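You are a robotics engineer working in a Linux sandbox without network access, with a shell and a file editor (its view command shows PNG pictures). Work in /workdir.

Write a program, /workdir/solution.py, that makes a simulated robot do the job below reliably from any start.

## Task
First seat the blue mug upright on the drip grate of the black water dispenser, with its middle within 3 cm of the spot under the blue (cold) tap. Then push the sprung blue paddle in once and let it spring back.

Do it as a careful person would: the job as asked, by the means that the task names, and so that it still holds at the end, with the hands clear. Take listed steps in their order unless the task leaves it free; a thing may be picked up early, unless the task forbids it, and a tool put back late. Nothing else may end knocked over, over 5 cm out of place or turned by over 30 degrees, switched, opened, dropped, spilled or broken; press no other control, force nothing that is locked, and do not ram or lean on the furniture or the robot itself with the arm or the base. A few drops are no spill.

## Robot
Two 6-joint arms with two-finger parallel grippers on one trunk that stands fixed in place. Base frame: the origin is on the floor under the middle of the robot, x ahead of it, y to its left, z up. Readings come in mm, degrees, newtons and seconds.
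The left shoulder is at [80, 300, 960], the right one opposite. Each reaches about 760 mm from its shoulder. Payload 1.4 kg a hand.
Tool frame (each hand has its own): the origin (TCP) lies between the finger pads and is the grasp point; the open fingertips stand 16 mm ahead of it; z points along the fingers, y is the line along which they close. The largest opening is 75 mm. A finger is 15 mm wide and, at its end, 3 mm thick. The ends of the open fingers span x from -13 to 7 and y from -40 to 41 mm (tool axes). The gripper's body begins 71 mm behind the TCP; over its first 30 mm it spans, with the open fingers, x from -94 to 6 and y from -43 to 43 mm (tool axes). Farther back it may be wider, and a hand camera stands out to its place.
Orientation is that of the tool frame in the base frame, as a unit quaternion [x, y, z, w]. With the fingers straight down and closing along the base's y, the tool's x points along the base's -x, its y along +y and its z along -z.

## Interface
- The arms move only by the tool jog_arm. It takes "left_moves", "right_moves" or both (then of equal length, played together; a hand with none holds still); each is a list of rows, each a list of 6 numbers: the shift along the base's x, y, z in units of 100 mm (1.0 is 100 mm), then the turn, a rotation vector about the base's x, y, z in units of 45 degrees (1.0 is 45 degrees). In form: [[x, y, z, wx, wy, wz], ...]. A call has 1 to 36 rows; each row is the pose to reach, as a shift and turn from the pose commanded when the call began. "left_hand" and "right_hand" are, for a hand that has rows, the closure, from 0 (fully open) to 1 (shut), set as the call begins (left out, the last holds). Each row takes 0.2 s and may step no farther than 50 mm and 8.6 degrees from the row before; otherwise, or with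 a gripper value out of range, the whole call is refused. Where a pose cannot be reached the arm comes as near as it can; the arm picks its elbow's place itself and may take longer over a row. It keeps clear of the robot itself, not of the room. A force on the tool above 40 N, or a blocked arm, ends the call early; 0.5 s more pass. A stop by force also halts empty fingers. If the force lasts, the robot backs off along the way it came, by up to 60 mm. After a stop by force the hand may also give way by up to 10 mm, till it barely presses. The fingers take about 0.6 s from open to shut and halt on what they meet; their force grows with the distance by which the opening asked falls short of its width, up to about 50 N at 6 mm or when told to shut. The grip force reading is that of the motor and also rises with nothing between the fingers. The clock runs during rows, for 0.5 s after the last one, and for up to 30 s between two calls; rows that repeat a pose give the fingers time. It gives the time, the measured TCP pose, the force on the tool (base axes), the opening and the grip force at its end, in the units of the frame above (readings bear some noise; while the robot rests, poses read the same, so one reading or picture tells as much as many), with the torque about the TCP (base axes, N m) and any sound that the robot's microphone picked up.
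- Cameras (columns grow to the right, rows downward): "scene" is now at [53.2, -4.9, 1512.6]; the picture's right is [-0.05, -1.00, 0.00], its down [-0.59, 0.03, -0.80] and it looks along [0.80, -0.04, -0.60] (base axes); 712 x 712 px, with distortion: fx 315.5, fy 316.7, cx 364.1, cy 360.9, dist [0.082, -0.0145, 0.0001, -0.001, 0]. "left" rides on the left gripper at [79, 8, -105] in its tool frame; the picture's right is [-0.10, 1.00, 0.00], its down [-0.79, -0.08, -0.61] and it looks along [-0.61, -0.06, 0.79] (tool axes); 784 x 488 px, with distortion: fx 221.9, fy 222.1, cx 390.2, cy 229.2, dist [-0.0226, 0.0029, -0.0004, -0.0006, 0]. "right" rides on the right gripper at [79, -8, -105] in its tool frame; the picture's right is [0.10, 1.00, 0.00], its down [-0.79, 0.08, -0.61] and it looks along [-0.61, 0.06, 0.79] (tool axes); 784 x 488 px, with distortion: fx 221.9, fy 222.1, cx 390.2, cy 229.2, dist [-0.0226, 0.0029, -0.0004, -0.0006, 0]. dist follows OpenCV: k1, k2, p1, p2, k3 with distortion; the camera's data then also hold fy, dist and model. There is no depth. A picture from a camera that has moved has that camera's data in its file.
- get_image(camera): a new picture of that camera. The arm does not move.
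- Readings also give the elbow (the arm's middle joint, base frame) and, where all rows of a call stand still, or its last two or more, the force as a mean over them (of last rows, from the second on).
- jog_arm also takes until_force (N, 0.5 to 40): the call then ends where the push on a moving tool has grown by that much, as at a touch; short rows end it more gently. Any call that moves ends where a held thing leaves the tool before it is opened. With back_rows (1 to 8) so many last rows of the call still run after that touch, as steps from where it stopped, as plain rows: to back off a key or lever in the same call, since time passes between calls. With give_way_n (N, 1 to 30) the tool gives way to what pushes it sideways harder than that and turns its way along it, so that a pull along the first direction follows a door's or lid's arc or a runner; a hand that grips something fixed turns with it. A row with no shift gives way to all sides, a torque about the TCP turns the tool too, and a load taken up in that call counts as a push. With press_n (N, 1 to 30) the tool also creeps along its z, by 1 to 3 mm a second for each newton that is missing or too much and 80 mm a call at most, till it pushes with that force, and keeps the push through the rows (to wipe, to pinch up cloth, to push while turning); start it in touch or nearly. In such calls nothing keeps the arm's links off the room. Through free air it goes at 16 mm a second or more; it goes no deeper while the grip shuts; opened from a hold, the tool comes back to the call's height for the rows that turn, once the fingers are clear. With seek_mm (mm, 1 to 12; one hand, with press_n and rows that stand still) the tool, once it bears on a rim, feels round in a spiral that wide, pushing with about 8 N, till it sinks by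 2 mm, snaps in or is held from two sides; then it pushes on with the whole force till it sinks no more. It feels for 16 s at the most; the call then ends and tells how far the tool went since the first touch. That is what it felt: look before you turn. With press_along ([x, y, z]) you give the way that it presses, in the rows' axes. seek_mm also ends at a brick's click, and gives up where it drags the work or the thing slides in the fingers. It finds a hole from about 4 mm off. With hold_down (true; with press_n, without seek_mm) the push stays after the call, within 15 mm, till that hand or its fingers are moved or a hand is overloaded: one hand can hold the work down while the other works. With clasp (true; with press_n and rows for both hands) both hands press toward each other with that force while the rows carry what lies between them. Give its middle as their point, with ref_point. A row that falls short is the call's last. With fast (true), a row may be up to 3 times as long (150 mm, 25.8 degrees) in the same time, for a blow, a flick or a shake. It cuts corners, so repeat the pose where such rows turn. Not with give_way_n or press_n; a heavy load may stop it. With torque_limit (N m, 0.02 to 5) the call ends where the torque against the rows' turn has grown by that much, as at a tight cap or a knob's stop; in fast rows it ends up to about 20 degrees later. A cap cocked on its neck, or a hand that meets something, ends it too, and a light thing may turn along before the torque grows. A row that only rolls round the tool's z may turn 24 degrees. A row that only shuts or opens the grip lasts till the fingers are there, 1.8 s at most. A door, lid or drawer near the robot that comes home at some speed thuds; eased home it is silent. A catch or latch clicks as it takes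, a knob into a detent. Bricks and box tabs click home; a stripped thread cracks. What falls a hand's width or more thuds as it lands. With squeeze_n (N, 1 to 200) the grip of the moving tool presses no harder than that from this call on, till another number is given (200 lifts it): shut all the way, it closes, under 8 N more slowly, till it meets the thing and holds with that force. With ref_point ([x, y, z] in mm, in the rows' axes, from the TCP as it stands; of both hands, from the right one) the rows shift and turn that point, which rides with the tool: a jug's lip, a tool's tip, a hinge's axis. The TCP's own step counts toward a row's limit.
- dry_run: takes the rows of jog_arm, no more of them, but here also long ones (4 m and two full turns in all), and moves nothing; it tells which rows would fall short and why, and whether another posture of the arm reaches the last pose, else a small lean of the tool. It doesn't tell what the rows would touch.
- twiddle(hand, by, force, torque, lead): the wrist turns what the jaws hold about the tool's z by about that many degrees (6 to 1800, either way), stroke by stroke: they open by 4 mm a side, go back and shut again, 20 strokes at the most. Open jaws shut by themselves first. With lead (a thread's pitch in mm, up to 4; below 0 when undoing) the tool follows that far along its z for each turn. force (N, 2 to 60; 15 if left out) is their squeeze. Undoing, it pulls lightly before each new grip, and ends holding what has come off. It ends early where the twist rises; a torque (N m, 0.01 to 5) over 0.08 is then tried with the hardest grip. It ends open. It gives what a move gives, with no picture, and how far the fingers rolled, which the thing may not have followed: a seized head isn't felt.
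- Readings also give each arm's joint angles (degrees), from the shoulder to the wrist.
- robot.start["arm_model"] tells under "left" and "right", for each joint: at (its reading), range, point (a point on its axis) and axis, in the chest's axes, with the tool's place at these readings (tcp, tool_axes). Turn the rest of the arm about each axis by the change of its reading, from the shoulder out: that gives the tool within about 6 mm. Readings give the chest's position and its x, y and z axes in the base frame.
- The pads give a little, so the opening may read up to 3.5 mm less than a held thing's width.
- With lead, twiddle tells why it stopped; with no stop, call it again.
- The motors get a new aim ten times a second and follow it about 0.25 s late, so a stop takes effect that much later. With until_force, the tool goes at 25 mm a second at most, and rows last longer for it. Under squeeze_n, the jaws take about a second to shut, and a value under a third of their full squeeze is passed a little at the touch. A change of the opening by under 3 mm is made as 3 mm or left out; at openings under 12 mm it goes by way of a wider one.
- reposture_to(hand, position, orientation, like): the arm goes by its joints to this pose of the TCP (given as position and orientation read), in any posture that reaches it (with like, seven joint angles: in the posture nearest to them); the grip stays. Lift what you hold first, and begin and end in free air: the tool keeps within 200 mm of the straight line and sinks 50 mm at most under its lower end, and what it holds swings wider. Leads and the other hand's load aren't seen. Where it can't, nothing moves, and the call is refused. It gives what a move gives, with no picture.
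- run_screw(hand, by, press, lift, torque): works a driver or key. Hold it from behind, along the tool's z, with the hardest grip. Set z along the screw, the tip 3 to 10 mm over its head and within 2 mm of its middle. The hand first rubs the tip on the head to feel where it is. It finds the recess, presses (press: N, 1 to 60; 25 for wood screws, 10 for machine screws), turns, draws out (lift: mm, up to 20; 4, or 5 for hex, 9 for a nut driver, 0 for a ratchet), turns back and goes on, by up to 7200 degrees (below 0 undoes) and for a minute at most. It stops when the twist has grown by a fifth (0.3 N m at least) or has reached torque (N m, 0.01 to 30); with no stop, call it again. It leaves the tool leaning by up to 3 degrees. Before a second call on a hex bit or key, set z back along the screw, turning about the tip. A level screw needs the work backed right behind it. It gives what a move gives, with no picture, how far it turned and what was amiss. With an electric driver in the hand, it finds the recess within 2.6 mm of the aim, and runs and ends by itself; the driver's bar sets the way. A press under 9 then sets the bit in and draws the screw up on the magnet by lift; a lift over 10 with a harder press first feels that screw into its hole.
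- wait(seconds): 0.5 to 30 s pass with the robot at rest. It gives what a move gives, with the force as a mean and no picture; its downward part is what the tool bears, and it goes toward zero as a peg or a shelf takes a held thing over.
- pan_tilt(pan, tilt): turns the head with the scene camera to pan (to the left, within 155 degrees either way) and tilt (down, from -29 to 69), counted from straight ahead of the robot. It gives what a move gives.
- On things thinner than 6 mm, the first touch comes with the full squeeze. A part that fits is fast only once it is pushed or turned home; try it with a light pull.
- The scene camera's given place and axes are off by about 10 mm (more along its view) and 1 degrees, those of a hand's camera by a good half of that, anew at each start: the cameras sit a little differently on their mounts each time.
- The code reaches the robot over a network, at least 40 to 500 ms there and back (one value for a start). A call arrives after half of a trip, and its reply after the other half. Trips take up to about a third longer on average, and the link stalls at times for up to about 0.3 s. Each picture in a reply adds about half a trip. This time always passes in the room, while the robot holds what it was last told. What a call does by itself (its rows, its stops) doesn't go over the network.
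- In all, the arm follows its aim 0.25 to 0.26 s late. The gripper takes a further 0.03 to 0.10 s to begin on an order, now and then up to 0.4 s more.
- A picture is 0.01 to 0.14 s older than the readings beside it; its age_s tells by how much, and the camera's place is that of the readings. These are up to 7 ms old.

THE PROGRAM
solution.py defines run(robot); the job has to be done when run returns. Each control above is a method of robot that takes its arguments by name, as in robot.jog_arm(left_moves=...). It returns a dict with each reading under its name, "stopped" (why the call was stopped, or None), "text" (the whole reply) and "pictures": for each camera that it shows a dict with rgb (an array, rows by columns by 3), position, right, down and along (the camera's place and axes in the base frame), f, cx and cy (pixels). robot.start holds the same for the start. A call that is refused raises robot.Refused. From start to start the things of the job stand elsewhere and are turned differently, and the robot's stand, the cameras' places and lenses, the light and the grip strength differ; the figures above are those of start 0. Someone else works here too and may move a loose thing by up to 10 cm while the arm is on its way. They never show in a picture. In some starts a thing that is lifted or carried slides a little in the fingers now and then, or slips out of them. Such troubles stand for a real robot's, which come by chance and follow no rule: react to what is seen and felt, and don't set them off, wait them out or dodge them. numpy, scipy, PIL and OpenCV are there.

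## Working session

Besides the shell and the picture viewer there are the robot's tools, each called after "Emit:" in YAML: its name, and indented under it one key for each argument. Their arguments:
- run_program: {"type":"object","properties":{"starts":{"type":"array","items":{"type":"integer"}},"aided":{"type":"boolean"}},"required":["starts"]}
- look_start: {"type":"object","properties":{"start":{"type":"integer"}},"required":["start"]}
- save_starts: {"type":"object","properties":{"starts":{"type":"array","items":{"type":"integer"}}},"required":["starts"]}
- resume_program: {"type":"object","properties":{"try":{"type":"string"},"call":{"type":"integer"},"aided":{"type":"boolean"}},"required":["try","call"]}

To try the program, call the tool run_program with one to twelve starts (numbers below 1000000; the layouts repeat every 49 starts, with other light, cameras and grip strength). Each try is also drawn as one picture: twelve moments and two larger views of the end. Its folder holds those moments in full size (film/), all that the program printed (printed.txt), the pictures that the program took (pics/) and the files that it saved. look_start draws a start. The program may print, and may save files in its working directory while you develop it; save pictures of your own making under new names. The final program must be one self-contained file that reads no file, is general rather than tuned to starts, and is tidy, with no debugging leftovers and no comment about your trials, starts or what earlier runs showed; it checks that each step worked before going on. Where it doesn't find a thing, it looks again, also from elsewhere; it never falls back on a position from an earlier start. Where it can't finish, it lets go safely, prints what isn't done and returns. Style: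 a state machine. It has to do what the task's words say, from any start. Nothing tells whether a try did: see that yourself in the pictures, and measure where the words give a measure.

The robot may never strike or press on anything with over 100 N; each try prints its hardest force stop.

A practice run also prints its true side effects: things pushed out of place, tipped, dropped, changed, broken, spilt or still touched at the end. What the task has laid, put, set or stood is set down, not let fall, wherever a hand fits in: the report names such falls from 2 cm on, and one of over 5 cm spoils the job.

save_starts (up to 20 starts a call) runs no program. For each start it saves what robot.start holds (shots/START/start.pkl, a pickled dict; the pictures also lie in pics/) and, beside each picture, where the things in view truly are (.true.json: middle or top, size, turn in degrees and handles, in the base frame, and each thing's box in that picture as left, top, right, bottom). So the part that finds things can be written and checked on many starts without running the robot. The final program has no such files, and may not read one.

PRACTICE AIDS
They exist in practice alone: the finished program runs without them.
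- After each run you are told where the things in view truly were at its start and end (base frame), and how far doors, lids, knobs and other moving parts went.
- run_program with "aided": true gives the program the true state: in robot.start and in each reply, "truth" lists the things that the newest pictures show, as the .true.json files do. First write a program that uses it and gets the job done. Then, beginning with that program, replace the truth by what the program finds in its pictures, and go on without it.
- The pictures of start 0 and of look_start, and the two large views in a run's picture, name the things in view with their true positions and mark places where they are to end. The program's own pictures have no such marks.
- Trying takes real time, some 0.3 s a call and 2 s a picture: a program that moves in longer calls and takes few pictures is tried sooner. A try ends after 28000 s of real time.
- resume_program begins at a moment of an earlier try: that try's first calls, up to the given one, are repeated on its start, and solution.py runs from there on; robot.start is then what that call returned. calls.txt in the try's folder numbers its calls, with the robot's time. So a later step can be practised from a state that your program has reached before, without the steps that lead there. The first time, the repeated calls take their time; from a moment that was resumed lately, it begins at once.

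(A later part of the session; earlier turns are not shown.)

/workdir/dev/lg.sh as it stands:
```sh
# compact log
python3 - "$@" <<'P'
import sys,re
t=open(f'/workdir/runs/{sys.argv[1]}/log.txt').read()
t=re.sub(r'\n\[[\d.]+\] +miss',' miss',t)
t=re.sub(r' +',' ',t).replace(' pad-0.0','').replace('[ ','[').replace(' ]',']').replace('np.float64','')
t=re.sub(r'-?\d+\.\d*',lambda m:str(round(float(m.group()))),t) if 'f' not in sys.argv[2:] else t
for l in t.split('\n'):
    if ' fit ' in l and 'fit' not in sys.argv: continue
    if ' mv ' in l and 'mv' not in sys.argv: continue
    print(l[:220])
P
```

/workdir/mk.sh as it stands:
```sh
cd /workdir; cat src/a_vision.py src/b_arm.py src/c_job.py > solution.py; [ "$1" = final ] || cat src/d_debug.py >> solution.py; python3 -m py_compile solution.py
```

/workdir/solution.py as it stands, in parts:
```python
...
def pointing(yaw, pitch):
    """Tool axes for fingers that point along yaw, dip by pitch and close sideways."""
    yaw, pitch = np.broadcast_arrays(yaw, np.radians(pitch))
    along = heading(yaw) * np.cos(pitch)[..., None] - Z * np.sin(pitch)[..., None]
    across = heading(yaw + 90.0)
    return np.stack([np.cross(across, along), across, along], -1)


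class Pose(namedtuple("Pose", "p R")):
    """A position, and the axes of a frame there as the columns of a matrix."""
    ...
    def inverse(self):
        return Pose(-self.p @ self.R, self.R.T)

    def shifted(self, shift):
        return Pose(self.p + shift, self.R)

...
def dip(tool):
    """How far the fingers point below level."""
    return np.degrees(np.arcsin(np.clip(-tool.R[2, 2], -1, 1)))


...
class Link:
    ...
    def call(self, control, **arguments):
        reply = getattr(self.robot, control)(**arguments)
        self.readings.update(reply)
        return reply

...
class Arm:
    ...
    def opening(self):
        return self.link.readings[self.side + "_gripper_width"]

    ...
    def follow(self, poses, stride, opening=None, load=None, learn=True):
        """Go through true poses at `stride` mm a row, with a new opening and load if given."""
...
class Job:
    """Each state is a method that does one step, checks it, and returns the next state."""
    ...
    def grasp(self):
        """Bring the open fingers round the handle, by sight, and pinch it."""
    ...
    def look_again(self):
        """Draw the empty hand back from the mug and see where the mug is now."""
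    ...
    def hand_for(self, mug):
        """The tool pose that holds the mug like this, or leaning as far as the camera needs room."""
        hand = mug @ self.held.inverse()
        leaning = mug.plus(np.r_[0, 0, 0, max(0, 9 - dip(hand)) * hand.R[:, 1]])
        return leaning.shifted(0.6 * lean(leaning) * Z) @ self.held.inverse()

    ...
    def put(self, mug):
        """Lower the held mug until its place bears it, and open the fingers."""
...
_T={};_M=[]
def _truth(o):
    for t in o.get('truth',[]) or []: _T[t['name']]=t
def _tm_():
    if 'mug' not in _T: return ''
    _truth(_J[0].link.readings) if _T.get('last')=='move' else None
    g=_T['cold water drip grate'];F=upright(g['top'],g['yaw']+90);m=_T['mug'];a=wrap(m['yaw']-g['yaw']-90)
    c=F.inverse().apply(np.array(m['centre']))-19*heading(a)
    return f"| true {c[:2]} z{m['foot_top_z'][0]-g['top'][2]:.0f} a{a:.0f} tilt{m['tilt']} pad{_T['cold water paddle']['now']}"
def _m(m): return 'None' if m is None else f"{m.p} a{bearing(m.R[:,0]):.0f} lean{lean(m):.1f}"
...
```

```bash
cd /workdir; sh dev/lg.sh 013_start0 mv | sed 's/ F \[[^]]*\]//'
```

```text
[0] STATE survey None | true [-169 104] z-40 a-90 tilt0
[4] mv l 14 [-472 424 114] y32 p40 reach81 clr268 cmd [-2 -1 -1] w 75 miss [2 1 1 0 0 0]
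[8] mv r 14 [-442 -464 114] y-28 p40 reach81 clr245 cmd [-3 1 -2] w 75 miss [1 0 0 0 0 0]
[8] STATE search right | true [-169 104] z-40 a-90 tilt0
[8] STATE decide right | true [-169 104] z-40 a-90 tilt0
[12] mv l 13 [-271 122 113] y-19 p22 reach156 clr147 cmd [2 -1 4] w 75 miss [-1 3 2 0 0 0]
[12] locate left [3 12 -26 0 4 1] True
[12] STATE turn_mug left ((-88), 0, (55, 20), 14) | true [-169 104] z-40 a-90 tilt0
[15] mv l 9 [-205 -16 47] y29 p14 reach18 clr77 cmd [0 -2 -4] w 75 miss [0 -2 -2 0 0 0]
[15] see True [-169 104 -40] a-91 lean0 e [11 15 -23 1 2 0] | true [-169 104] z-40 a-90 tilt0
[17] mv l 3 [-191 -1 20] y24 p14 reach29 clr50 cmd [0 2 6] w 0 miss [0 0 4 0 0 0]
[18] mv l 4 [-156 17 17] y24 p14 reach36 clr36 cmd [3 -2 -2] w 0 miss [0 -2 -2 0 0 0]
[18] see True [-169 106 -40] a-91 lean0 e [9 14 -24 1 2 0] | true [-169 104] z-40 a-90 tilt0
[25] mv l 30 [-220 150 18] y-21 p13 reach104 clr49 cmd [-2 2 2] w 0 miss [-1 2 -3 1 0 0]
[27] mv l 5 [-277 174 44] y-20 p14 reach119 clr90 cmd [-2 1 0] w 0 miss [1 -1 0 0 0 0]
[29] mv l 3 [-277 174 43] y-20 p14 reach118 clr83 cmd [-2 1 1] w 75 
[29] see True [-163 181 -40] a-166 lean0 e [8 10 -33 -1 3 0] | true [-150 181] z-40 a-161 tilt0
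[29] STATE decide left | true [-150 181] z-40 a-161 tilt0
[29] STATE grasp left | true [-150 181] z-40 a-161 tilt0
[31] mv l 5 [-279 152 48] y14 p19 reach74 clr90 cmd [1 -2 0] w 75 miss [-1 0 0 0 0 0]
[31] see True [-151 181 -40] a-160 lean0 e [6 13 -26 0 2 0] | true [-150 181] z-40 a-161 tilt0
[34] mv l 8 [-216 157 18] y20 p13 reach65 clr49 cmd [3 -1 -1] w 75 miss [0 0 0 0 0 0]
[34] see True [-152 181 -40] a-161 lean0 e [6 11 -26 0 2 -1] | true [-150 181] z-40 a-161 tilt0
[35] mv l 2 [-209 162 18] y19 p13 reach70 clr48 cmd [2 -1 -2] w 75 miss [0 -1 0 0 0 0]
[35] see True [-151 182 -40] a-161 lean0 e [8 11 -26 0 2 0] | true [-150 181] z-40 a-161 tilt0
[37] mv l 3 [-208 162 18] y19 p13 reach69 clr49 cmd [1 -1 -2] w 13 
[37] STATE lift left | true [-150 182] z-40 a-161 tilt0
[39] mv l 6 [-208 161 32] y19 p13 reach70 clr63 cmd [7 -1 38] w 13 | true [-151 180] z-32 a-162 tilt2 miss [0 1 0 0 0 0]
[39] hold True [-153 177 -33] a-161 lean3 inhand [7 0 -2 0 -3 0] e [12 8 -31 0 2 0] | true [-155 179] z-42 a-161 tilt8
[39] STATE carry left [4 -6 0] a165 lean0 | true [-155 179] z-42 a-161 tilt8
[41] mv l 5 [-192 197 36] y-15 p10 reach104 clr68 cmd [6 -1 38] w 13 | true [-148 184] z-43 a165 tilt14 miss [2 -1 -3 0 0 0]
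[42] mv l 1 [-190 195 37] y-15 p10 reach104 clr68 cmd [10 -2 33] w 13 | true [-147 184] z-44 a165 tilt15 miss [0 1 -3 0 0 0]
[43] mv l 1 [-190 197 37] y-14 p10 reach104 clr68 cmd [7 -2 23] w 13 | true [-146 184] z-44 a165 tilt14 miss [0 -1 -3 0 0 0]
[45] mv l 5 [-183 104 38] y-14 p10 reach107 clr69 cmd [7 -5 30] w 13 | true [-139 96] z-43 a166 tilt15 miss [-2 -1 -3 0 0 -1]
[46] mv l 1 [-183 103 39] y-14 p10 reach107 clr69 cmd [2 -4 31] w 13 | true [-139 95] z-43 a166 tilt15 miss [-2 0 -3 0 0 0]
[46] mv l 1 [-184 103 38] y-14 p9 reach106 clr69 cmd [1 -3 28] w 13 | true [-139 95] z-43 a166 tilt15 miss [-2 0 -3 0 1 0]
[48] mv l 5 [-181 8 38] y-14 p10 reach116 clr67 cmd [6 -6 22] w 13 | true [-136 1] z-43 a166 tilt15 miss [1 0 -5 0 0 0]
[49] mv l 1 [-181 8 38] y-15 p10 reach116 clr66 cmd [6 -6 18] w 13 | true [-136 1] z-43 a166 tilt15 miss [0 0 -4 0 0 0]
[50] mv l 1 [-180 8 38] y-15 p10 reach115 clr65 cmd [5 -5 11] w 13 | true [-135 0] z-43 a166 tilt15 miss [0 0 -4 0 0 0]
[50] hold False [-143 0 -33] a165 lean13 inhand [27 0 -12 0 -17 -2] e [11 8 -34 1 2 2] | true [-135 0] z-43 a166 tilt15
[50] STATE recover left | true [-135 0] z-43 a166 tilt15
[51] mv l 1 [-180 8 37] y-13 p9 reach116 clr66 cmd [3 -3 37] w 13 | true [-135 0] z-42 a166 tilt15 miss [-1 1 6 -1 0 0]
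[52] mv l 1 [-181 8 37] y-13 p10 reach117 clr68 cmd [1 -2 34] w 13 | true [-137 0] z-43 a165 tilt15 miss [0 0 5 0 -1 0]
[52] mv l 1 [-181 9 38] y-13 p10 reach117 clr67 cmd [2 -1 41] w 13 | true [-137 0] z-43 a165 tilt15 miss [0 0 5 0 -1 0]
[53] mv l 2 [-181 7 34] y-13 p9 reach111 clr65 cmd [4 -1 13] w 13 | true [-135 -1] z-43 a165 tilt14 miss [0 1 -2 0 0 0]
[54] mv l 1 [-182 6 34] y-13 p9 reach110 clr65 cmd [1 1 1] w 13 | true [-135 -1] z-43 a165 tilt14
[55] mv l 1 [-181 6 33] y-13 p9 reach110 clr65 cmd [0 0 0] w 13 | true [-135 -1] z-43 a165 tilt14
[57] mv l 3 [-181 7 33] y-13 p9 reach110 clr65 cmd [0 0 0] w 36 
[57] STATE look_again left | true [-137 1] z-42 a156 tilt6
[58] mv l 4 [-242 20 33] y-13 p9 reach103 clr66 cmd [-2 0 6] w 36 miss [2 1 0 0 0 0]
[59] mv l 3 [-272 26 70] y-14 p25 reach116 clr105 cmd [-1 -1 9] w 75 miss [1 1 -2 1 0 0]
[59] see True [-142 4 -40] a159 lean0 e [6 15 -30 1 3 0] | true [-141 4] z-40 a159 tilt0
[59] STATE decide left | true [-141 4] z-40 a159 tilt0
[64] mv l 16 [-472 423 119] y32 p39 reach66 clr270 cmd [0 1 0] w 75 miss [2 2 -4 0 1 0]
[68] mv r 15 [-255 -61 115] y30 p22 reach145 clr142 cmd [4 3 1] w 75 miss [2 -2 0 0 0 0]
[68] locate right [3 4 -25 0 3 -1] True
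[68] STATE grasp right | true [-141 4] z-40 a159 tilt0
[71] mv r 10 [-254 47 46] y-17 p19 reach27 clr78 cmd [1 1 -7] w 75 miss [0 1 2 0 0 0]
[71] see True [-141 4 -40] a159 lean0 e [7 3 -22 0 0 -1] | true [-141 4] z-40 a159 tilt0
[73] mv r 7 [-204 29 20] y-21 p13 reach21 clr51 cmd [3 1 -4] w 75 miss [-1 1 -2 0 0 0]
[73] see True [-141 4 -40] a159 lean0 e [6 6 -22 0 0 0] | true [-141 4] z-40 a159 tilt0
[74] mv r 2 [-197 26 18] y-21 p13 reach24 clr49 cmd [2 0 -4] w 75 miss [-1 0 0 0 0 0]
[74] see True [-138 5 -40] a159 lean0 e [9 6 -22 0 0 0] | true [-141 4] z-40 a159 tilt0
[77] mv r 3 [-194 27 20] y-21 p13 reach23 clr50 cmd [2 1 -5] w 13 
[77] STATE lift right | true [-141 4] z-40 a158 tilt0
[79] mv r 6 [-193 27 37] y-21 p13 reach23 clr68 cmd [2 -3 33] w 13 | true [-146 6] z-43 a159 tilt11 miss [-1 0 -4 0 0 0]
[79] mv r 1 [-193 27 38] y-22 p12 reach22 clr69 cmd [1 -2 26] w 13 | true [-146 6] z-42 a158 tilt12 miss [-1 -1 -5 -1 1 0]
[80] mv r 1 [-193 27 37] y-22 p12 reach22 clr68 cmd [1 -2 22] w 13 | true [-146 6] z-42 a158 tilt12 miss [-1 -1 -4 0 1 0]
[81] mv r 1 [-192 26 37] y-22 p12 reach22 clr68 cmd [0 -3 17] w 13 | true [-146 6] z-42 a158 tilt12 miss [-2 0 -4 0 1 0]
[81] hold True [-149 8 -31] a158 lean5 inhand [14 0 -8 -1 -6 -1] e [7 4 -25 0 0 0] | true [-146 6] z-42 a158 tilt12
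[81] STATE carry right [4 0 0] a-160 lean0 | true [-146 6] z-42 a158 tilt12
[84] mv r 6 [-182 -14 39] y20 p9 reach110 clr62 cmd [2 2 31] w 13 | true [-135 6] z-42 a-161 tilt12 miss [0 1 1 0 0 0]
[85] mv r 1 [-176 -16 42] y21 p9 reach113 clr56 cmd [8 2 26] w 13 | true [-132 5] z-43 a-160 tilt15 miss [3 -2 -2 0 0 0]
[86] mv r 1 [-173 -18 42] y21 p9 reach111 clr53 cmd [9 2 27] w 13 | true [-129 3] z-43 a-160 tilt15 miss [0 0 -2 0 0 0]
[86] hold False [-135 -3 -26] a-160 lean12 inhand [24 1 -5 0 -14 0] e [7 5 -31 0 1 0] | true [-129 3] z-43 a-160 tilt15
[86] STATE recover right | true [-129 3] z-43 a-160 tilt15
[87] mv r 1 [-175 -18 36] y20 p10 reach114 clr55 cmd [4 -1 35] w 13 | true [-131 2] z-43 a-160 tilt14 miss [1 1 5 0 0 0]
[88] mv r 1 [-174 -18 38] y21 p10 reach116 clr55 cmd [7 2 48] w 13 | true [-131 2] z-43 a-160 tilt15 miss [0 0 3 0 0 0]
[89] mv r 4 [-174 -18 33] y21 p8 reach107 clr52 cmd [4 1 10] w 13 | true [-129 4] z-43 a-159 tilt13 miss [-1 0 -10 -1 1 0]
[90] mv r 1 [-174 -17 32] y21 p8 reach106 clr51 cmd [0 -1 1] w 13 | true [-129 4] z-43 a-159 tilt13
[91] mv r 1 [-174 -17 32] y21 p8 reach106 clr51 cmd [0 0 0] w 13 | true [-129 4] z-43 a-159 tilt13
[92] mv r 3 [-174 -18 31] y21 p8 reach107 clr52 cmd [1 0 1] w 36 
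[92] STATE look_again right | true [-129 4] z-40 a-149 tilt0
[94] mv r 5 [-230 -41 26] y21 p9 reach98 clr58 cmd [-2 0 5] w 36 miss [0 3 5 0 -1 0]
[95] mv r 3 [-259 -51 62] y21 p25 reach129 clr94 cmd [-1 2 9] w 75 miss [0 -1 -1 0 0 0]
[95] see True [-129 3 -40] a-149 lean0 e [5 2 -26 0 2 -1] | true [-129 4] z-40 a-149 tilt0
[95] STATE decide right | true [-129 4] z-40 a-149 tilt0
[95] STATE grasp right | true [-129 4] z-40 a-149 tilt0
[97] mv r 2 [-232 -60 43] y31 p19 reach143 clr73 cmd [1 -1 -7] w 75 miss [0 0 5 0 0 0]
[97] see True [-128 3 -40] a-149 lean0 e [4 5 -26 0 3 0] | true [-129 4] z-40 a-149 tilt0
[100] mv r 7 [-187 -33 18] y31 p13 reach114 clr49 cmd [2 2 -4] w 75 miss [0 0 0 0 0 0]
[100] see True [-128 3 -40] a-149 lean0 e [5 5 -26 0 3 0] | true [-129 4] z-40 a-149 tilt0
[101] mv r 1 [-180 -29 18] y31 p13 reach116 clr49 cmd [1 2 -4] w 75 miss [0 0 0 0 0 0]
[101] see True [-128 3 -40] a-149 lean0 e [6 4 -27 0 3 0] | true [-129 4] z-40 a-149 tilt0
[103] mv r 3 [-179 -30 17] y31 p13 reach117 clr48 cmd [1 2 -4] w 13 
[103] STATE lift right | true [-128 3] z-40 a-148 tilt0
[104] mv r 6 [-178 -30 23] y31 p14 reach122 clr51 cmd [6 5 52] w 13 | true [-129 3] z-40 a-148 tilt1 miss [-1 0 8 0 -1 0]
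[105] mv r 1 [-180 -29 31] y31 p14 reach124 clr54 cmd [6 5 53] w 13 | true [-130 4] z-32 a-148 tilt1 miss [1 -1 0 0 0 0]
[105] hold True [-131 3 -29] a-149 lean1 inhand [0 -1 2 0 2 0] e [4 4 -29 0 4 0] | true [-130 4] z-32 a-148 tilt1
[105] STATE carry right [2 3 0] a-160 lean0 | true [-130 4] z-32 a-148 tilt1
[107] mv r 2 [-191 -19 35] y20 p15 reach126 clr66 cmd [6 5 50] w 13 | true [-134 4] z-25 a-159 tilt1 miss [1 1 -1 0 0 0]
[108] mv r 1 [-181 -18 35] y20 p15 reach124 clr65 cmd [10 4 32] w 13 | true [-125 7] z-24 a-159 tilt1 miss [1 0 -1 0 0 0]
[108] hold True [-126 3 -22] a-160 lean0 inhand [0 -1 2 0 2 0] e [4 4 -28 0 3 0] | true [-125 7] z-24 a-159 tilt1
[109] mv r 2 [-169 -19 71] y20 p14 reach104 clr74 cmd [6 2 52] w 13 | true [-113 7] z10 a-159 tilt1 miss [-1 1 -1 0 0 0]
[109] hold True [-115 2 12] a-160 lean1 inhand [1 -1 1 0 1 0] e [4 4 -29 1 3 0] | true [-113 7] z10 a-159 tilt1
[111] mv r 5 [-132 -18 66] y20 p15 reach76 clr46 cmd [9 2 39] w 13 | true [-75 9] z6 a-159 tilt1 miss [1 0 4 0 0 0]
[112] mv r 1 [-130 -18 73] y20 p14 reach74 clr50 cmd [5 0 54] w 13 | true [-73 9] z13 a-159 tilt1 miss [-1 -1 -3 0 0 0]
[113] mv r 1 [-131 -18 71] y20 p15 reach73 clr50 cmd [4 0 45] w 13 | true [-74 8] z10 a-159 tilt1 miss [0 0 -1 0 0 0]
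[114] mv r 5 [-91 -19 71] y20 p14 reach43 clr40 cmd [7 2 38] w 13 | true [-34 8] z11 a-159 tilt1 miss [-1 1 -1 0 0 0]
[116] mv r 5 [-52 -18 71] y20 p14 reach13 clr22 cmd [6 1 39] w 13 | true [6 9] z12 a-159 tilt1 miss [-1 0 -1 0 0 0]
[116] hold True [2 5 14] a-160 lean1 inhand [2 -1 1 0 0 0] e [2 6 -28 0 3 0] | true [6 9] z12 a-159 tilt1
[117] mv r 1 [-53 -16 66] y20 p13 reach16 clr24 cmd [3 -1 56] w 13 | true [6 9] z3 a-159 tilt1 miss [-1 -2 4 0 0 0]
[118] mv r 1 [-53 -18 63] y20 p13 reach16 clr23 cmd [3 -1 62] w 13 | true [7 7] z2 a-159 tilt1 miss [-1 -1 6 0 0 0]
[119] mv r 1 [-53 -18 66] y20 p13 reach16 clr23 cmd [3 -2 64] w 13 | true [6 8] z4 a-159 tilt1 miss [0 0 3 0 0 0]
[119] STATE set_down right | true [6 8] z4 a-159 tilt1
[120] mv r 4 [-52 -19 60] y20 p13 reach19 clr23 cmd [3 -1 58] w 13 | true [7 6] z-1 a-159 tilt1 miss [-1 1 -6 0 0 0]
[123] mv r 1 [-53 -18 57] y20 p13 reach20 clr24 cmd [1 -2 3] w 13 | true [7 6] z0 a-159 tilt0
[124] mv r 1 [-53 -17 57] y20 p13 reach20 clr24 cmd [0 -1 0] w 13 | true [7 6] z0 a-159 tilt0
[125] mv r 3 [-53 -17 57] y20 p13 reach20 clr19 cmd [0 0 0] w 36 
[125] STATE look_again right | true [7 6] z0 a-159 tilt0
[126] mv r 4 [-110 -38 62] y20 p13 reach75 clr30 cmd [-1 0 6] w 36 miss [1 0 -6 0 0 0]
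[127] mv r 2 [-137 -47 95] y20 p25 reach40 clr56 cmd [-3 0 14] w 75 miss [-1 -1 2 0 0 0]
[127] see True [5 6 0] a-158 lean0 e [4 4 -26 0 3 -1] | true [7 6] z0 a-159 tilt0
[127] STATE decide right | true [7 6] z0 a-159 tilt0
[127] STATE aim right | true [7 6] z0 a-159 tilt0
[130] mv r 10 [-149 -7 181] y20 p-14 reach86 clr62 cmd [4 1 -5] w 75 miss [0 1 2 0 0 0]
[130] paddle 0 tip [-72 5 1] e [7 10 -24 0 4 1]
[132] mv r 6 [-85 -6 183] y20 p-14 reach62 clr8 cmd [4 1 -5] w 0 miss [0 1 0 0 0 0]
[132] paddle 0 tip [-9 1 -1] e [8 12 -24 0 3 1]
[132] STATE push right | true [7 6] z0 a-159 tilt0
[132] paddle 0 tip [-10 1 -1] e [7 12 -24 0 4 1]
[135] mv r 1 [-63 -3 182] y20 p-13 reach43 clr-13 cmd [5 -1 -5] w 0 
[135] paddle 6 tip [11 3 -1] e [7 12 -24 0 3 1] 0 pad6
[136] !! None ['heard: thud']
[136] mv r 1 [-58 -3 183] y19 p-13 reach39 clr-18 cmd [6 -1 -6] w 0 
[136] paddle 9 tip [16 3 0] e [7 13 -24 0 4 1] 0 pad9
[136] STATE release right | true [7 6] z0 a-159 tilt0 pad9
[138] mv r 1 [-59 -2 184] y19 p-13 reach39 clr-18 cmd [0 0 -1] w 0 
[139] mv r 4 [-85 -5 181] y20 p-13 reach62 clr9 cmd [-3 -1 10] w 0 miss [1 0 2 0 0 0]
[141] mv r 5 [-150 -7 185] y20 p-14 reach83 clr62 cmd [-3 -1 8] w 74 miss [0 1 -2 0 0 0]
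[141] paddle 0 tip [-73 -5 1] e [9 9 -25 0 4 1]
[141] STATE search right | true [7 6] z0 a-159 tilt0
[145] mv r 18 [-439 -468 113] y-28 p41 reach71 clr241 cmd [-1 3 2] w 74 miss [-2 3 2 0 0 0]
[145] STATE decide right | true [7 6] z0 a-159 tilt0
[145] STATE finish right | true [7 6] z0 a-159 tilt0
[145] END [9 7 0] a-158 lean0 | true [7 6] z0 a-159 tilt0 cpu 11
```

```bash
cd /workdir; sh dev/lg.sh 013_start12 | grep -E 'hold|STATE|see' | cut -c1-150; cat > src/e_exp.py <<'E'

def run(robot):
    global PINCH
    j=Job(robot);_J.append(j);_truth(robot.start)
    st=j.survey
    while st!=j.grasp: st=st()
    arm=j.arm
    for r,z,p in [(61,58,13),(56,58,13),(66,58,13),(71,56,13),(61,50,13),(56,48,13),(58,40,13),(66,48,13),(61,66,13),(56,72,13),(61,58,13)]:
        PINCH=Pose(np.array([r,0.,z]),pointing(180.,p))
        if j.grasp()!=j.lift: print(r,z,'no grasp');j.look_again();continue
        m=j.mug;w=arm.opening();ff=j.link.readings[arm.side+'_finger_force']
        at=j.held.inverse().p
        arm.follow([j.hand_for(m.shifted(14*Z))],2.5,load=1.0)
        def tilt():
            _truth(j.link.readings);return _T['mug']['tilt'],int(_T['mug']['foot_top_z'][0]-_T['cold water drip grate']['top'][2]+40)
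        o=[tilt()]
        for sq in(200,36,26,19,14,10,7):
            if o[-1][0]>6: break
            j.link.call('jog_arm',**{arm.side+'_moves':[[0]*6]*4,arm.side+'_hand':1,'squeeze_n':sq});o.append(tilt()+(j.link.readings[arm.side+'_finger_force'],))
        print(r,z,at,w,ff,o)
        j.put(m);j.link.call('jog_arm',**{arm.side+'_moves':[[0]*6],'squeeze_n':200});j.look_again()
E
sh mk.sh; cat src/e_exp.py >> solution.py
```

```text
[0] STATE survey None | true [-130 -359] z-40 a-90 tilt0
[8] STATE search right | true [-130 -359] z-40 a-90 tilt0
[8] STATE decide right | true [-130 -359] z-40 a-90 tilt0
[14] STATE turn_mug right ((-90), 0, (75, 20), 30) | true [-130 -359] z-40 a-90 tilt0
[19] see True [-127 -360 -40] a-91 lean0 e [6 6 9 -2 0 0] | true [-130 -359] z-40 a-90 tilt0
[22] see True [-128 -360 -40] a-91 lean0 e [5 3 9 -2 0 -1] | true [-130 -359] z-40 a-90 tilt0
[33] see True [-128 -318 -40] a-164 lean0 e [3 2 14 -2 -2 0] | true [-131 -317] z-40 a-164 tilt0
[33] STATE decide right | true [-131 -317] z-40 a-164 tilt0
[40] STATE grasp left | true [-131 -317] z-40 a-164 tilt0
[44] see True [-128 -317 -40] a-163 lean0 e [1 -3 7 -3 0 1] | true [-131 -317] z-40 a-164 tilt0
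[47] see True [-128 -317 -40] a-163 lean0 e [-1 -3 9 -3 -1 0] | true [-131 -317] z-40 a-164 tilt0
[48] see True [-127 -317 -40] a-163 lean0 e [0 -2 9 -3 -1 0] | true [-131 -317] z-40 a-164 tilt0
[50] STATE lift left | true [-131 -317] z-40 a-164 tilt0
[52] hold True [-132 -318 -29] a-164 lean1 inhand [2 0 0 0 0 0] e [-1 -4 8 -3 -1 0] | true [-131 -317] z-30 a-164 tilt1
[52] STATE carry left [10 0 0] a180 lean0 | true [-131 -317] z-30 a-164 tilt1
[60] hold True [-123 1 -18] a-180 lean3 inhand [2 0 1 0 0 0] e [-3 -4 11 -2 -3 0] | true [-126 3] z-16 a-180 tilt1
[61] hold True [-116 1 12] a180 lean0 inhand [2 0 0 0 0 0] e [-4 -1 12 -1 -3 0] | true [-115 1] z14 a-180 tilt2
[67] hold True [8 1 14] a-180 lean1 inhand [3 0 0 0 0 0] e [-5 -1 13 0 -3 0] | true [10 0] z14 a-180 tilt2
[69] STATE set_down left | true [11 1] z11 a-180 tilt2
[74] STATE look_again left | true [12 0] z0 a-180 tilt0
[77] see True [10 -1 0] a-180 lean0 e [-2 0 18 -2 -1 1] | true [12 0] z0 a-180 tilt0
[77] STATE decide left | true [12 0] z0 a-180 tilt0
[77] STATE aim left | true [12 0] z0 a-180 tilt0
[83] STATE push left | true [12 0] z0 a-180 tilt0
[89] STATE release left | true [12 0] z0 a-180 tilt0 pad9
[94] STATE search left | true [12 0] z0 a-180 tilt0
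[97] STATE decide left | true [12 0] z0 a-180 tilt0
[97] STATE finish left | true [12 0] z0 a-180 tilt0
```

Emit:
run_program:
  starts: [47]
  aided: true

```text
start 47: the program ran to its end; ended at 260 s after 218 calls; force stops 0; side effects: none; picture: runs/014_start47/film.png
truly, at the start (base frame, mm): mug middle [506.0, -56.0, 967.0], turned -88.0 degrees; cold water drip grate top [646.0, 24.0, 959.0], turned -88.0 degrees; cold water paddle middle [592.0, 22.0, 1183.0], turned to -0.0 degrees (shut 0.0, open 9.0); cup lid middle [613.0, 357.0, 930.0], turned 100.0 degrees; cup lid middle [613.0, 357.0, 939.0], turned 24.0 degrees; cup lid middle [613.0, 357.0, 948.0], turned 137.0 degrees; cup lid middle [613.0, 357.0, 957.0], turned 83.0 degrees; cup lid middle [613.0, 357.0, 966.0], turned 169.0 degrees; cup lid middle [613.0, 357.0, 975.0], turned -157.0 degrees; cup lid middle [613.0, 357.0, 984.0], turned -57.0 degrees; cup lid middle [613.0, 357.0, 993.0], turned -157.0 degrees; cup lid middle [613.0, 357.0, 1001.0], turned -131.0 degrees; cup lid middle [613.0, 357.0, 1010.0], turned 130.0 degrees; cup lid middle [613.0, 357.0, 1019.0], turned -127.0 degrees; cup lid middle [613.0, 357.0, 1028.0], turned 102.0 degrees; cup lid middle [613.0, 357.0, 1037.0], turned 173.0 degrees
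truly, at the end (base frame, mm): mug middle [436.0, -30.0, 967.0], turned -145.0 degrees; cold water drip grate top [646.0, 24.0, 959.0], turned -88.0 degrees; cold water paddle middle [592.0, 22.0, 1183.0], turned to -0.0 degrees (shut 0.0, open 9.0); cup lid middle [613.0, 357.0, 1073.0], turned -23.0 degrees; cup lid middle [613.0, 357.0, 1064.0], turned -170.0 degrees; cup lid middle [613.0, 357.0, 1055.0], turned -166.0 degrees; cup lid middle [613.0, 357.0, 1046.0], turned 60.0 degrees; cup lid middle [613.0, 357.0, 1037.0], turned 173.0 degrees; cup lid middle [613.0, 357.0, 1028.0], turned 102.0 degrees; cup lid middle [613.0, 357.0, 1019.0], turned -127.0 degrees; cup lid middle [613.0, 357.0, 1010.0], turned 130.0 degrees; cup lid middle [613.0, 357.0, 1001.0], turned -131.0 degrees; cup lid middle [613.0, 357.0, 993.0], turned -157.0 degrees; cup lid middle [613.0, 357.0, 984.0], turned -57.0 degrees; cup lid middle [613.0, 357.0, 975.0], turned -157.0 degrees; cup lid middle [613.0, 357.0, 966.0], turned 169.0 degrees
truly, parts that move: cold water paddle turns from 0 (shut) to 9 (open) degrees: -0 at the start, -0 to -0 on the way, -0 at the end; hot water paddle turns from 0 (shut) to 9 (open) degrees: -0 at the start, -0 to -0 on the way, -0 at the end; coffee drawer slides from 0 (shut) to 360 (open) mm: 0 at the start, 0 to 0 on the way, 0 at the end
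61 58 [59.9 -0.3 56.3] 13.0 56.1 [(1, 10), (1, 10, 55.9), (1, 10, 34.4), (1, 10, 28.2), (10, -1, 17.4)]
56 58 [56.2  0.4 57.3] 13.0 55.8 [(1, 7), (1, 7, 56.0), (7, -1, 34.5)]
66 58 [65.2 -0.2 58.1] 13.3 56.2 [(1, 12), (1, 12, 56.0), (1, 13, 34.7), (1, 12, 28.0), (1, 12, 17.4), (1, 12, 17.6), (14, -3, 10.9)]
71 56 [71.4  0.2 55.2] 13.8 55.8 [(2, 6), (2, 6, 55.8), (2, 6, 33.8), (5, 0, 28.6), (6, -1, 16.0), (6, -1, 16.9), (10, -2, 11.4)]
61 50 [60.4 -0.5 49.1] 13.0 55.3 [(1, 14), (1, 14, 56.4), (1, 14, 34.7), (1, 13, 27.8), (3, 8, 17.6), (5, 6, 17.8), (7, 2, 11.6)]
56 48 [56.9  1.  46.5] 12.2 55.6 [(0, 13), (0, 13, 55.7), (0, 13, 34.1), (0, 12, 28.3), (1, 11, 17.6), (2, 10, 17.9), (3, 7, 11.9), (14, -2, 5.9)]
58 40 no grasp
66 48 [64.6  0.2 47.9] 13.8 55.8 [(4, 2), (4, 2, 56.2), (6, -1, 34.2), (6, -1, 28.2), (7, -1, 17.0)]
61 66 [60.5 -0.1 66.8] 13.8 56.0 [(1, 10), (1, 10, 55.6), (9, -2, 34.0)]
56 72 no grasp
61 58 [60.  -0.6 60.8] 13.0 56.3 [(0, 10), (0, 10, 55.8), (7, -1, 33.8)]
```

```bash
cd /workdir; sh dev/lg.sh 014_start47 mv | grep -B7 -A2 ' w [0-6] \| w 2[0-9]' | tail -24 | cut -c1-170; cat > src/e_exp.py <<'E'

match_scene=_ms
def run(robot):
    global PINCH
    j=Job(robot);_J.append(j);_truth(robot.start)
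    st=j.survey
    while st!=j.grasp: st=st()
    arm=j.arm;home=Pose(np.r_[-140,j.mug.p[1:]],j.mug.R);rng=np.random.default_rng(int(j.frame.p[0]*100))
    out=open('pinch.txt','w')
    for k in range(40):
        r,z,p=rng.uniform(55,69),rng.uniform(42,62),13
        PINCH=Pose(np.array([r,0.,z]),pointing(180.,p))
        if j.grasp()!=j.lift: print(r,z,p,0,'no grasp',file=out);j.look_again();continue
        m=j.mug;w=arm.opening()
        at=j.held.inverse()
        arm.follow([j.hand_for(m.shifted(14*Z))],2.5,load=1.0,learn=False)
        def tilt():
            _truth(j.link.readings);return _T['mug']['tilt'],round(j.link.readings[arm.side+'_finger_force'])
        o=[tilt()]
        for sq in(36,26,19,10,7):
            if o[-1][0]>4: break
            j.link.call('jog_arm',**{arm.side+'_moves':[[0]*6]*3,arm.side+'_hand':1,'squeeze_n':sq});o.append(tilt())
        print(round(at.p[0],1),round(at.p[2],1),round(dip(at),1),w,o,file=out,flush=True)
        j.link.call('jog_arm',**{arm.side+'_moves':[[0]*6],arm.side+'_hand':1,'squeeze_n':200})
        arm.follow([j.hand_for(home.shifted(6*Z))],10,learn=False)
        j.put(home);j.mug=home;j.look_again()
E
sh mk.sh; cat src/e_exp.py >> solution.py
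```

```text
[8] STATE decide right | true [-143 -56] z-40 a-90 tilt0
[13] mv r 14 [-254 -63 117] y30 p22 reach142 clr141 cmd [2 4 3] F [-2 -3 -2] w 75 miss [1 0 -2 0 0 0]
[13] locate right [2 -8 -10 -4 2 1] True
[13] STATE turn_mug right ((-89), 0, (35, 20), 30) | true [-143 -56] z-40 a-90 tilt0
[16] mv r 8 [-155 -182 58] y54 p30 reach73 clr50 cmd [0 -1 -5] F [-1 1 1] w 75 miss [1 0 2 0 0 0]
[16] see True [-143 -55 -40] a-92 lean0 e [-2 0 -7 -1 2 1] | true [-143 -56] z-40 a-90 tilt0
[18] mv r 4 [-147 -163 31] y54 p30 reach75 clr37 cmd [2 1 -4] F [-1 -1 2] w 0 miss [2 0 2 0 0 0]
[19] mv r 4 [-125 -135 14] y53 p30 reach82 clr19 cmd [4 1 1] F [-2 -2 0] w 0 miss [0 0 -1 0 0 0]
[19] see True [-142 -47 -40] a-91 lean0 e [0 2 -8 -1 2 1] | true [-143 -56] z-40 a-90 tilt0
[26] mv r 30 [-214 -19 13] y-20 p30 reach47 clr41 cmd [0 -2 5] F [2 5 0] w 0 miss [0 -1 0 0 0 0]
[28] mv r 5 [-263 -3 57] y-19 p30 reach42 clr94 cmd [-1 1 11] F [2 0 -2] w 0 miss [0 1 1 0 0 0]
[29] mv r 3 [-263 -3 60] y-19 p30 reach41 clr92 cmd [-1 1 8] F [2 2 -1] w 75 
[29] see True [-134 -4 -40] a-168 lean0 e [5 -14 -6 -4 2 2] | true [-134 -6] z-40 a-168 tilt0
--
[229] STATE grasp right | true [-188 -32] z-40 a-154 tilt0
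[230] mv r 2 [-291 -85 60] y26 p19 reach115 clr103 cmd [-2 1 -2] F [1 -2 4] w 75 miss [-2 1 2 0 0 0]
[230] see True [-190 -32 -40] a-154 lean0 e [4 -8 -12 -4 1 1] | true [-188 -32] z-40 a-154 tilt0
[233] mv r 7 [-248 -58 33] y26 p13 reach101 clr64 cmd [3 1 4] F [-4 -2 -1] w 75 miss [1 -1 -1 0 0 0]
[233] see True [-190 -31 -40] a-154 lean0 e [4 -6 -12 -4 1 1] | true [-188 -32] z-40 a-154 tilt0
[234] mv r 2 [-240 -56 32] y26 p13 reach106 clr63 cmd [3 0 4] F [-4 -4 0] w 75 miss [0 -1 0 0 0 0]
[234] see True [-190 -31 -40] a-154 lean0 e [4 -6 -12 -4 2 1] | true [-188 -32] z-40 a-154 tilt0
[236] mv r 3 [-239 -54 35] y26 p13 reach108 clr67 cmd [2 0 1] F [-2 -1 0] w 20 
[237] mv r 3 [-239 -54 35] y26 p13 reach107 clr66 cmd [2 0 1] F [-3 -1 -1] w 36 
[237] STATE look_again right | true [-190 -32] z-40 a-154 tilt0
```

Emit:
run_program:
  starts: [47,16,40,13]
  aided: true

```text
start 47: the program ran to its end; ended at 820 s after 748 calls; force stops 0; side effects: none; picture: runs/015_start47/film.png
truly, at the start (base frame, mm): mug middle [506.0, -56.0, 967.0], turned -88.0 degrees; cold water drip grate top [646.0, 24.0, 959.0], turned -88.0 degrees; cold water paddle middle [592.0, 22.0, 1183.0], turned to -0.0 degrees (shut 0.0, open 9.0); cup lid middle [613.0, 357.0, 930.0], turned 100.0 degrees; cup lid middle [613.0, 357.0, 939.0], turned 24.0 degrees; cup lid middle [613.0, 357.0, 948.0], turned 137.0 degrees; cup lid middle [613.0, 357.0, 957.0], turned 83.0 degrees; cup lid middle [613.0, 357.0, 966.0], turned 169.0 degrees; cup lid middle [613.0, 357.0, 975.0], turned -157.0 degrees; cup lid middle [613.0, 357.0, 984.0], turned -57.0 degrees; cup lid middle [613.0, 357.0, 993.0], turned -157.0 degrees; cup lid middle [613.0, 357.0, 1001.0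], turned -131.0 degrees; cup lid middle [613.0, 357.0, 1010.0], turned 130.0 degrees; cup lid middle [613.0, 357.0, 1019.0], turned -127.0 degrees; cup lid middle [613.0, 357.0, 1028.0], turned 102.0 degrees; cup lid middle [613.0, 357.0, 1037.0], turned 173.0 degrees
truly, at the end (base frame, mm): mug middle [478.0, 8.0, 967.0], turned -167.0 degrees; cold water drip grate top [646.0, 24.0, 959.0], turned -88.0 degrees; cold water paddle middle [592.0, 22.0, 1183.0], turned to -0.0 degrees (shut 0.0, open 9.0); cup lid middle [613.0, 357.0, 1073.0], turned -23.0 degrees; cup lid middle [613.0, 357.0, 1064.0], turned -170.0 degrees; cup lid middle [613.0, 357.0, 1055.0], turned -166.0 degrees; cup lid middle [613.0, 357.0, 1046.0], turned 60.0 degrees; cup lid middle [613.0, 357.0, 1037.0], turned 173.0 degrees; cup lid middle [613.0, 357.0, 1028.0], turned 102.0 degrees; cup lid middle [613.0, 357.0, 1019.0], turned -127.0 degrees; hot water paddle middle [587.0, 126.0, 1183.0], turned to -0.0 degrees (shut 0.0, open 9.0); cup lid middle [613.0, 357.0, 1010.0], turned 130.0 degrees; cup lid middle [613.0, 357.0, 1001.0], turned -131.0 degrees; cup lid middle [613.0, 357.0, 993.0], turned -157.0 degrees; cup lid middle [613.0, 357.0, 984.0], turned -57.0 degrees; cup lid middle [613.0, 357.0, 975.0], turned -157.0 degrees
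truly, parts that move: cold water paddle turns from 0 (shut) to 9 (open) degrees: -0 at the start, -0 to -0 on the way, -0 at the end; hot water paddle turns from 0 (shut) to 9 (open) degrees: -0 at the start, -0 to -0 on the way, -0 at the end; coffee drawer slides from 0 (shut) to 360 (open) mm: 0 at the start, 0 to 0 on the way, 0 at the end

start 16: the program ran to its end; ended at 831 s after 754 calls; force stops 0; side effects: none; picture: runs/015_start16/film.png
truly, at the start (base frame, mm): mug middle [523.0, -77.0, 966.0], turned -90.0 degrees; cold water drip grate top [641.0, -22.0, 959.0], turned -90.0 degrees; cold water paddle middle [587.0, -22.0, 1182.0], turned to -0.0 degrees (shut 0.0, open 9.0); cup lid middle [625.0, 312.0, 930.0], turned 97.0 degrees; cup lid middle [625.0, 312.0, 938.0], turned 22.0 degrees; cup lid middle [625.0, 312.0, 947.0], turned 134.0 degrees; cup lid middle [625.0, 312.0, 956.0], turned 80.0 degrees; cup lid middle [625.0, 312.0, 965.0], turned 166.0 degrees; cup lid middle [625.0, 312.0, 974.0], turned -160.0 degrees; cup lid middle [625.0, 312.0, 983.0], turned -60.0 degrees; cup lid middle [625.0, 312.0, 992.0], turned -159.0 degrees; cup lid middle [625.0, 312.0, 1001.0], turned -134.0 degrees; cup lid middle [625.0, 312.0, 1010.0], turned 127.0 degrees; cup lid middle [625.0, 312.0, 1019.0], turned -130.0 degrees; cup lid middle [625.0, 312.0, 1027.0], turned 99.0 degrees; cup lid middle [625.0, 312.0, 1036.0], turned 170.0 degrees
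truly, at the end (base frame, mm): mug middle [479.0, -22.0, 966.0], turned -174.0 degrees; cold water drip grate top [641.0, -22.0, 959.0], turned -90.0 degrees; cold water paddle middle [587.0, -22.0, 1182.0], turned to -0.0 degrees (shut 0.0, open 9.0); hot water paddle middle [587.0, 82.0, 1182.0], turned to -0.0 degrees (shut 0.0, open 9.0); cup lid middle [625.0, 312.0, 1072.0], turned -26.0 degrees; cup lid middle [625.0, 312.0, 1063.0], turned -173.0 degrees; cup lid middle [625.0, 312.0, 1054.0], turned -169.0 degrees; cup lid middle [625.0, 312.0, 1045.0], turned 57.0 degrees; cup lid middle [625.0, 312.0, 1036.0], turned 170.0 degrees; cup lid middle [625.0, 312.0, 1027.0], turned 99.0 degrees; cup lid middle [625.0, 312.0, 1019.0], turned -130.0 degrees; cup lid middle [625.0, 312.0, 1010.0], turned 127.0 degrees; cup lid middle [625.0, 312.0, 1001.0], turned -134.0 degrees; cup lid middle [625.0, 312.0, 992.0], turned -159.0 degrees; cup lid middle [625.0, 312.0, 983.0], turned -60.0 degrees; cup lid middle [625.0, 312.0, 974.0], turned -160.0 degrees
truly, parts that move: cold water paddle turns from 0 (shut) to 9 (open) degrees: -0 at the start, -0 to -0 on the way, -0 at the end; coffee drawer slides from 0 (shut) to 360 (open) mm: 0 at the start, 0 to 0 on the way, 0 at the end; hot water paddle turns from 0 (shut) to 9 (open) degrees: -0 at the start, -0 to -0 on the way, -0 at the end; hot water safety key slides from 0 (shut) to 3 (open) mm: -0 at the start, -0 to -0 on the way, -0 at the end; carafe regular key slides from 0 (shut) to 3 (open) mm: -0 at the start, -0 to -0 on the way, -0 at the end; cup drawer slides from 0 (shut) to 360 (open) mm: 0 at the start, 0 to 0 on the way, 0 at the end

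start 40: the program ran to its end; ended at 892 s after 827 calls; force stops 0; side effects: none; picture: runs/015_start40/film.png
truly, at the start (base frame, mm): mug middle [507.0, 22.0, 972.0], turned -90.0 degrees; cold water drip grate top [659.0, -21.0, 965.0], turned -90.0 degrees; cold water paddle middle [605.0, -21.0, 1188.0], turned to -0.0 degrees (shut 0.0, open 9.0); cup lid middle [641.0, 313.0, 936.0], turned 98.0 degrees; cup lid middle [641.0, 313.0, 945.0], turned 22.0 degrees; cup lid middle [641.0, 313.0, 954.0], turned 134.0 degrees; cup lid middle [641.0, 313.0, 962.0], turned 81.0 degrees; cup lid middle [641.0, 313.0, 971.0], turned 167.0 degrees; cup lid middle [641.0, 313.0, 980.0], turned -160.0 degrees; cup lid middle [641.0, 313.0, 989.0], turned -59.0 degrees; cup lid middle [641.0, 313.0, 998.0], turned -159.0 degrees; cup lid middle [641.0, 313.0, 1007.0], turned -133.0 degrees; cup lid middle [641.0, 313.0, 1016.0], turned 128.0 degrees; cup lid middle [641.0, 313.0, 1025.0], turned -130.0 degrees; cup lid middle [641.0, 313.0, 1034.0], turned 99.0 degrees; cup lid middle [641.0, 313.0, 1043.0], turned 171.0 degrees
truly, at the end (base frame, mm): mug middle [491.0, 151.0, 972.0], turned -162.0 degrees; cold water drip grate top [659.0, -21.0, 965.0], turned -90.0 degrees; cold water paddle middle [605.0, -21.0, 1188.0], turned to -0.0 degrees (shut 0.0, open 9.0); hot water paddle middle [605.0, 83.0, 1188.0], turned to -0.0 degrees (shut 0.0, open 9.0); cup lid middle [641.0, 313.0, 1034.0], turned 99.0 degrees; cup lid middle [641.0, 313.0, 1025.0], turned -130.0 degrees; cup lid middle [641.0, 313.0, 1043.0], turned 171.0 degrees; cup lid middle [641.0, 313.0, 1016.0], turned 128.0 degrees; cup lid middle [641.0, 313.0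, 1051.0], turned 57.0 degrees; cup lid middle [641.0, 313.0, 1007.0], turned -133.0 degrees; cup lid middle [641.0, 313.0, 1060.0], turned -169.0 degrees; cup lid middle [641.0, 313.0, 998.0], turned -159.0 degrees; cup lid middle [641.0, 313.0, 1069.0], turned -172.0 degrees; cup lid middle [641.0, 313.0, 989.0], turned -59.0 degrees; cup lid middle [641.0, 313.0, 1078.0], turned -25.0 degrees; cup lid middle [641.0, 313.0, 980.0], turned -160.0 degrees
truly, parts that move: cold water paddle turns from 0 (shut) to 9 (open) degrees: -0 at the start, -0 to 0.7 on the way, -0 at the end; hot water paddle turns from 0 (shut) to 9 (open) degrees: -0 at the start, -0 to -0 on the way, -0 at the end; hot water safety key slides from 0 (shut) to 3 (open) mm: -0 at the start, -0 to -0 on the way, -0 at the end; carafe regular key slides from 0 (shut) to 3 (open) mm: -0 at the start, -0 to -0 on the way, -0 at the end; cup drawer slides from 0 (shut) to 360 (open) mm: 0 at the start, 0 to 0 on the way, 0 at the end

start 13: the program ran to its end; ended at 813 s after 738 calls; force stops 0; side effects: none; picture: runs/015_start13/film.png
truly, at the start (base frame, mm): mug middle [504.0, -119.0, 963.0], turned -95.0 degrees; cold water drip grate top [686.0, -21.0, 956.0], turned -95.0 degrees; cold water paddle middle [632.0, -16.0, 1179.0], turned to -0.0 degrees (shut 0.0, open 9.0); cup lid middle [699.0, 314.0, 927.0], turned 92.0 degrees; cup lid middle [699.0, 314.0, 936.0], turned 16.0 degrees; cup lid middle [699.0, 314.0, 945.0], turned 129.0 degrees; cup lid middle [699.0, 314.0, 953.0], turned 75.0 degrees; cup lid middle [699.0, 314.0, 962.0], turned 161.0 degrees; cup lid middle [699.0, 314.0, 971.0], turned -165.0 degrees; cup lid middle [699.0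, 314.0, 980.0], turned -65.0 degrees; cup lid middle [699.0, 314.0, 989.0], turned -164.0 degrees; cup lid middle [699.0, 314.0, 998.0], turned -139.0 degrees; cup lid middle [699.0, 314.0, 1007.0], turned 122.0 degrees; cup lid middle [699.0, 314.0, 1016.0], turned -135.0 degrees; cup lid middle [699.0, 314.0, 1025.0], turned 94.0 degrees; cup lid middle [699.0, 314.0, 1034.0], turned 165.0 degrees
truly, at the end (base frame, mm): mug middle [522.0, -27.0, 963.0], turned 170.0 degrees; cold water drip grate top [686.0, -21.0, 956.0], turned -95.0 degrees; cold water paddle middle [632.0, -16.0, 1179.0], turned to -0.0 degrees (shut 0.0, open 9.0); hot water paddle middle [642.0, 88.0, 1179.0], turned to -0.0 degrees (shut 0.0, open 9.0); hot water safety key middle [637.0, 88.0, 1278.0], slid to -0.0 (shut 0.0, open 3.0); cup lid middle [699.0, 314.0, 1060.0], turned -178.0 degrees; cup lid middle [699.0, 314.0, 1051.0], turned -174.0 degrees; cup lid middle [699.0, 314.0, 1069.0], turned -31.0 degrees; cup lid middle [699.0, 314.0, 1042.0], turned 52.0 degrees; cup lid middle [699.0, 314.0, 1034.0], turned 165.0 degrees; cup lid middle [699.0, 314.0, 1025.0], turned 94.0 degrees; cup lid middle [699.0, 314.0, 1016.0], turned -135.0 degrees; cup lid middle [699.0, 314.0, 1007.0], turned 122.0 degrees; cup lid middle [699.0, 314.0, 998.0], turned -139.0 degrees; cup lid middle [699.0, 314.0, 989.0], turned -164.0 degrees; cup lid middle [699.0, 314.0, 980.0], turned -65.0 degrees
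truly, parts that move: cold water paddle turns from 0 (shut) to 9 (open) degrees: -0 at the start, -0 to -0 on the way, -0 at the end; coffee drawer slides from 0 (shut) to 360 (open) mm: 0 at the start, 0 to 0 on the way, 0 at the end; carafe decaf key slides from 0 (shut) to 3 (open) mm: -0 at the start, -0 to -0 on the way, -0 at the end; large decaf key slides from 0 (shut) to 3 (open) mm: -0 at the start, -0 to -0 on the way, -0 at the end; hot water paddle turns from 0 (shut) to 9 (open) degrees: -0 at the start, -0 to -0 on the way, -0 at the end; hot water safety key slides from 0 (shut) to 3 (open) mm: -0 at the start, -0 to -0 on the way, -0 at the end; carafe regular key slides from 0 (shut) to 3 (open) mm: -0 at the start, -0 to -0 on the way, -0 at the end; large regular key slides from 0 (shut) to 3 (open) mm: -0 at the start, -0 to -0 on the way, -0 at the end
```

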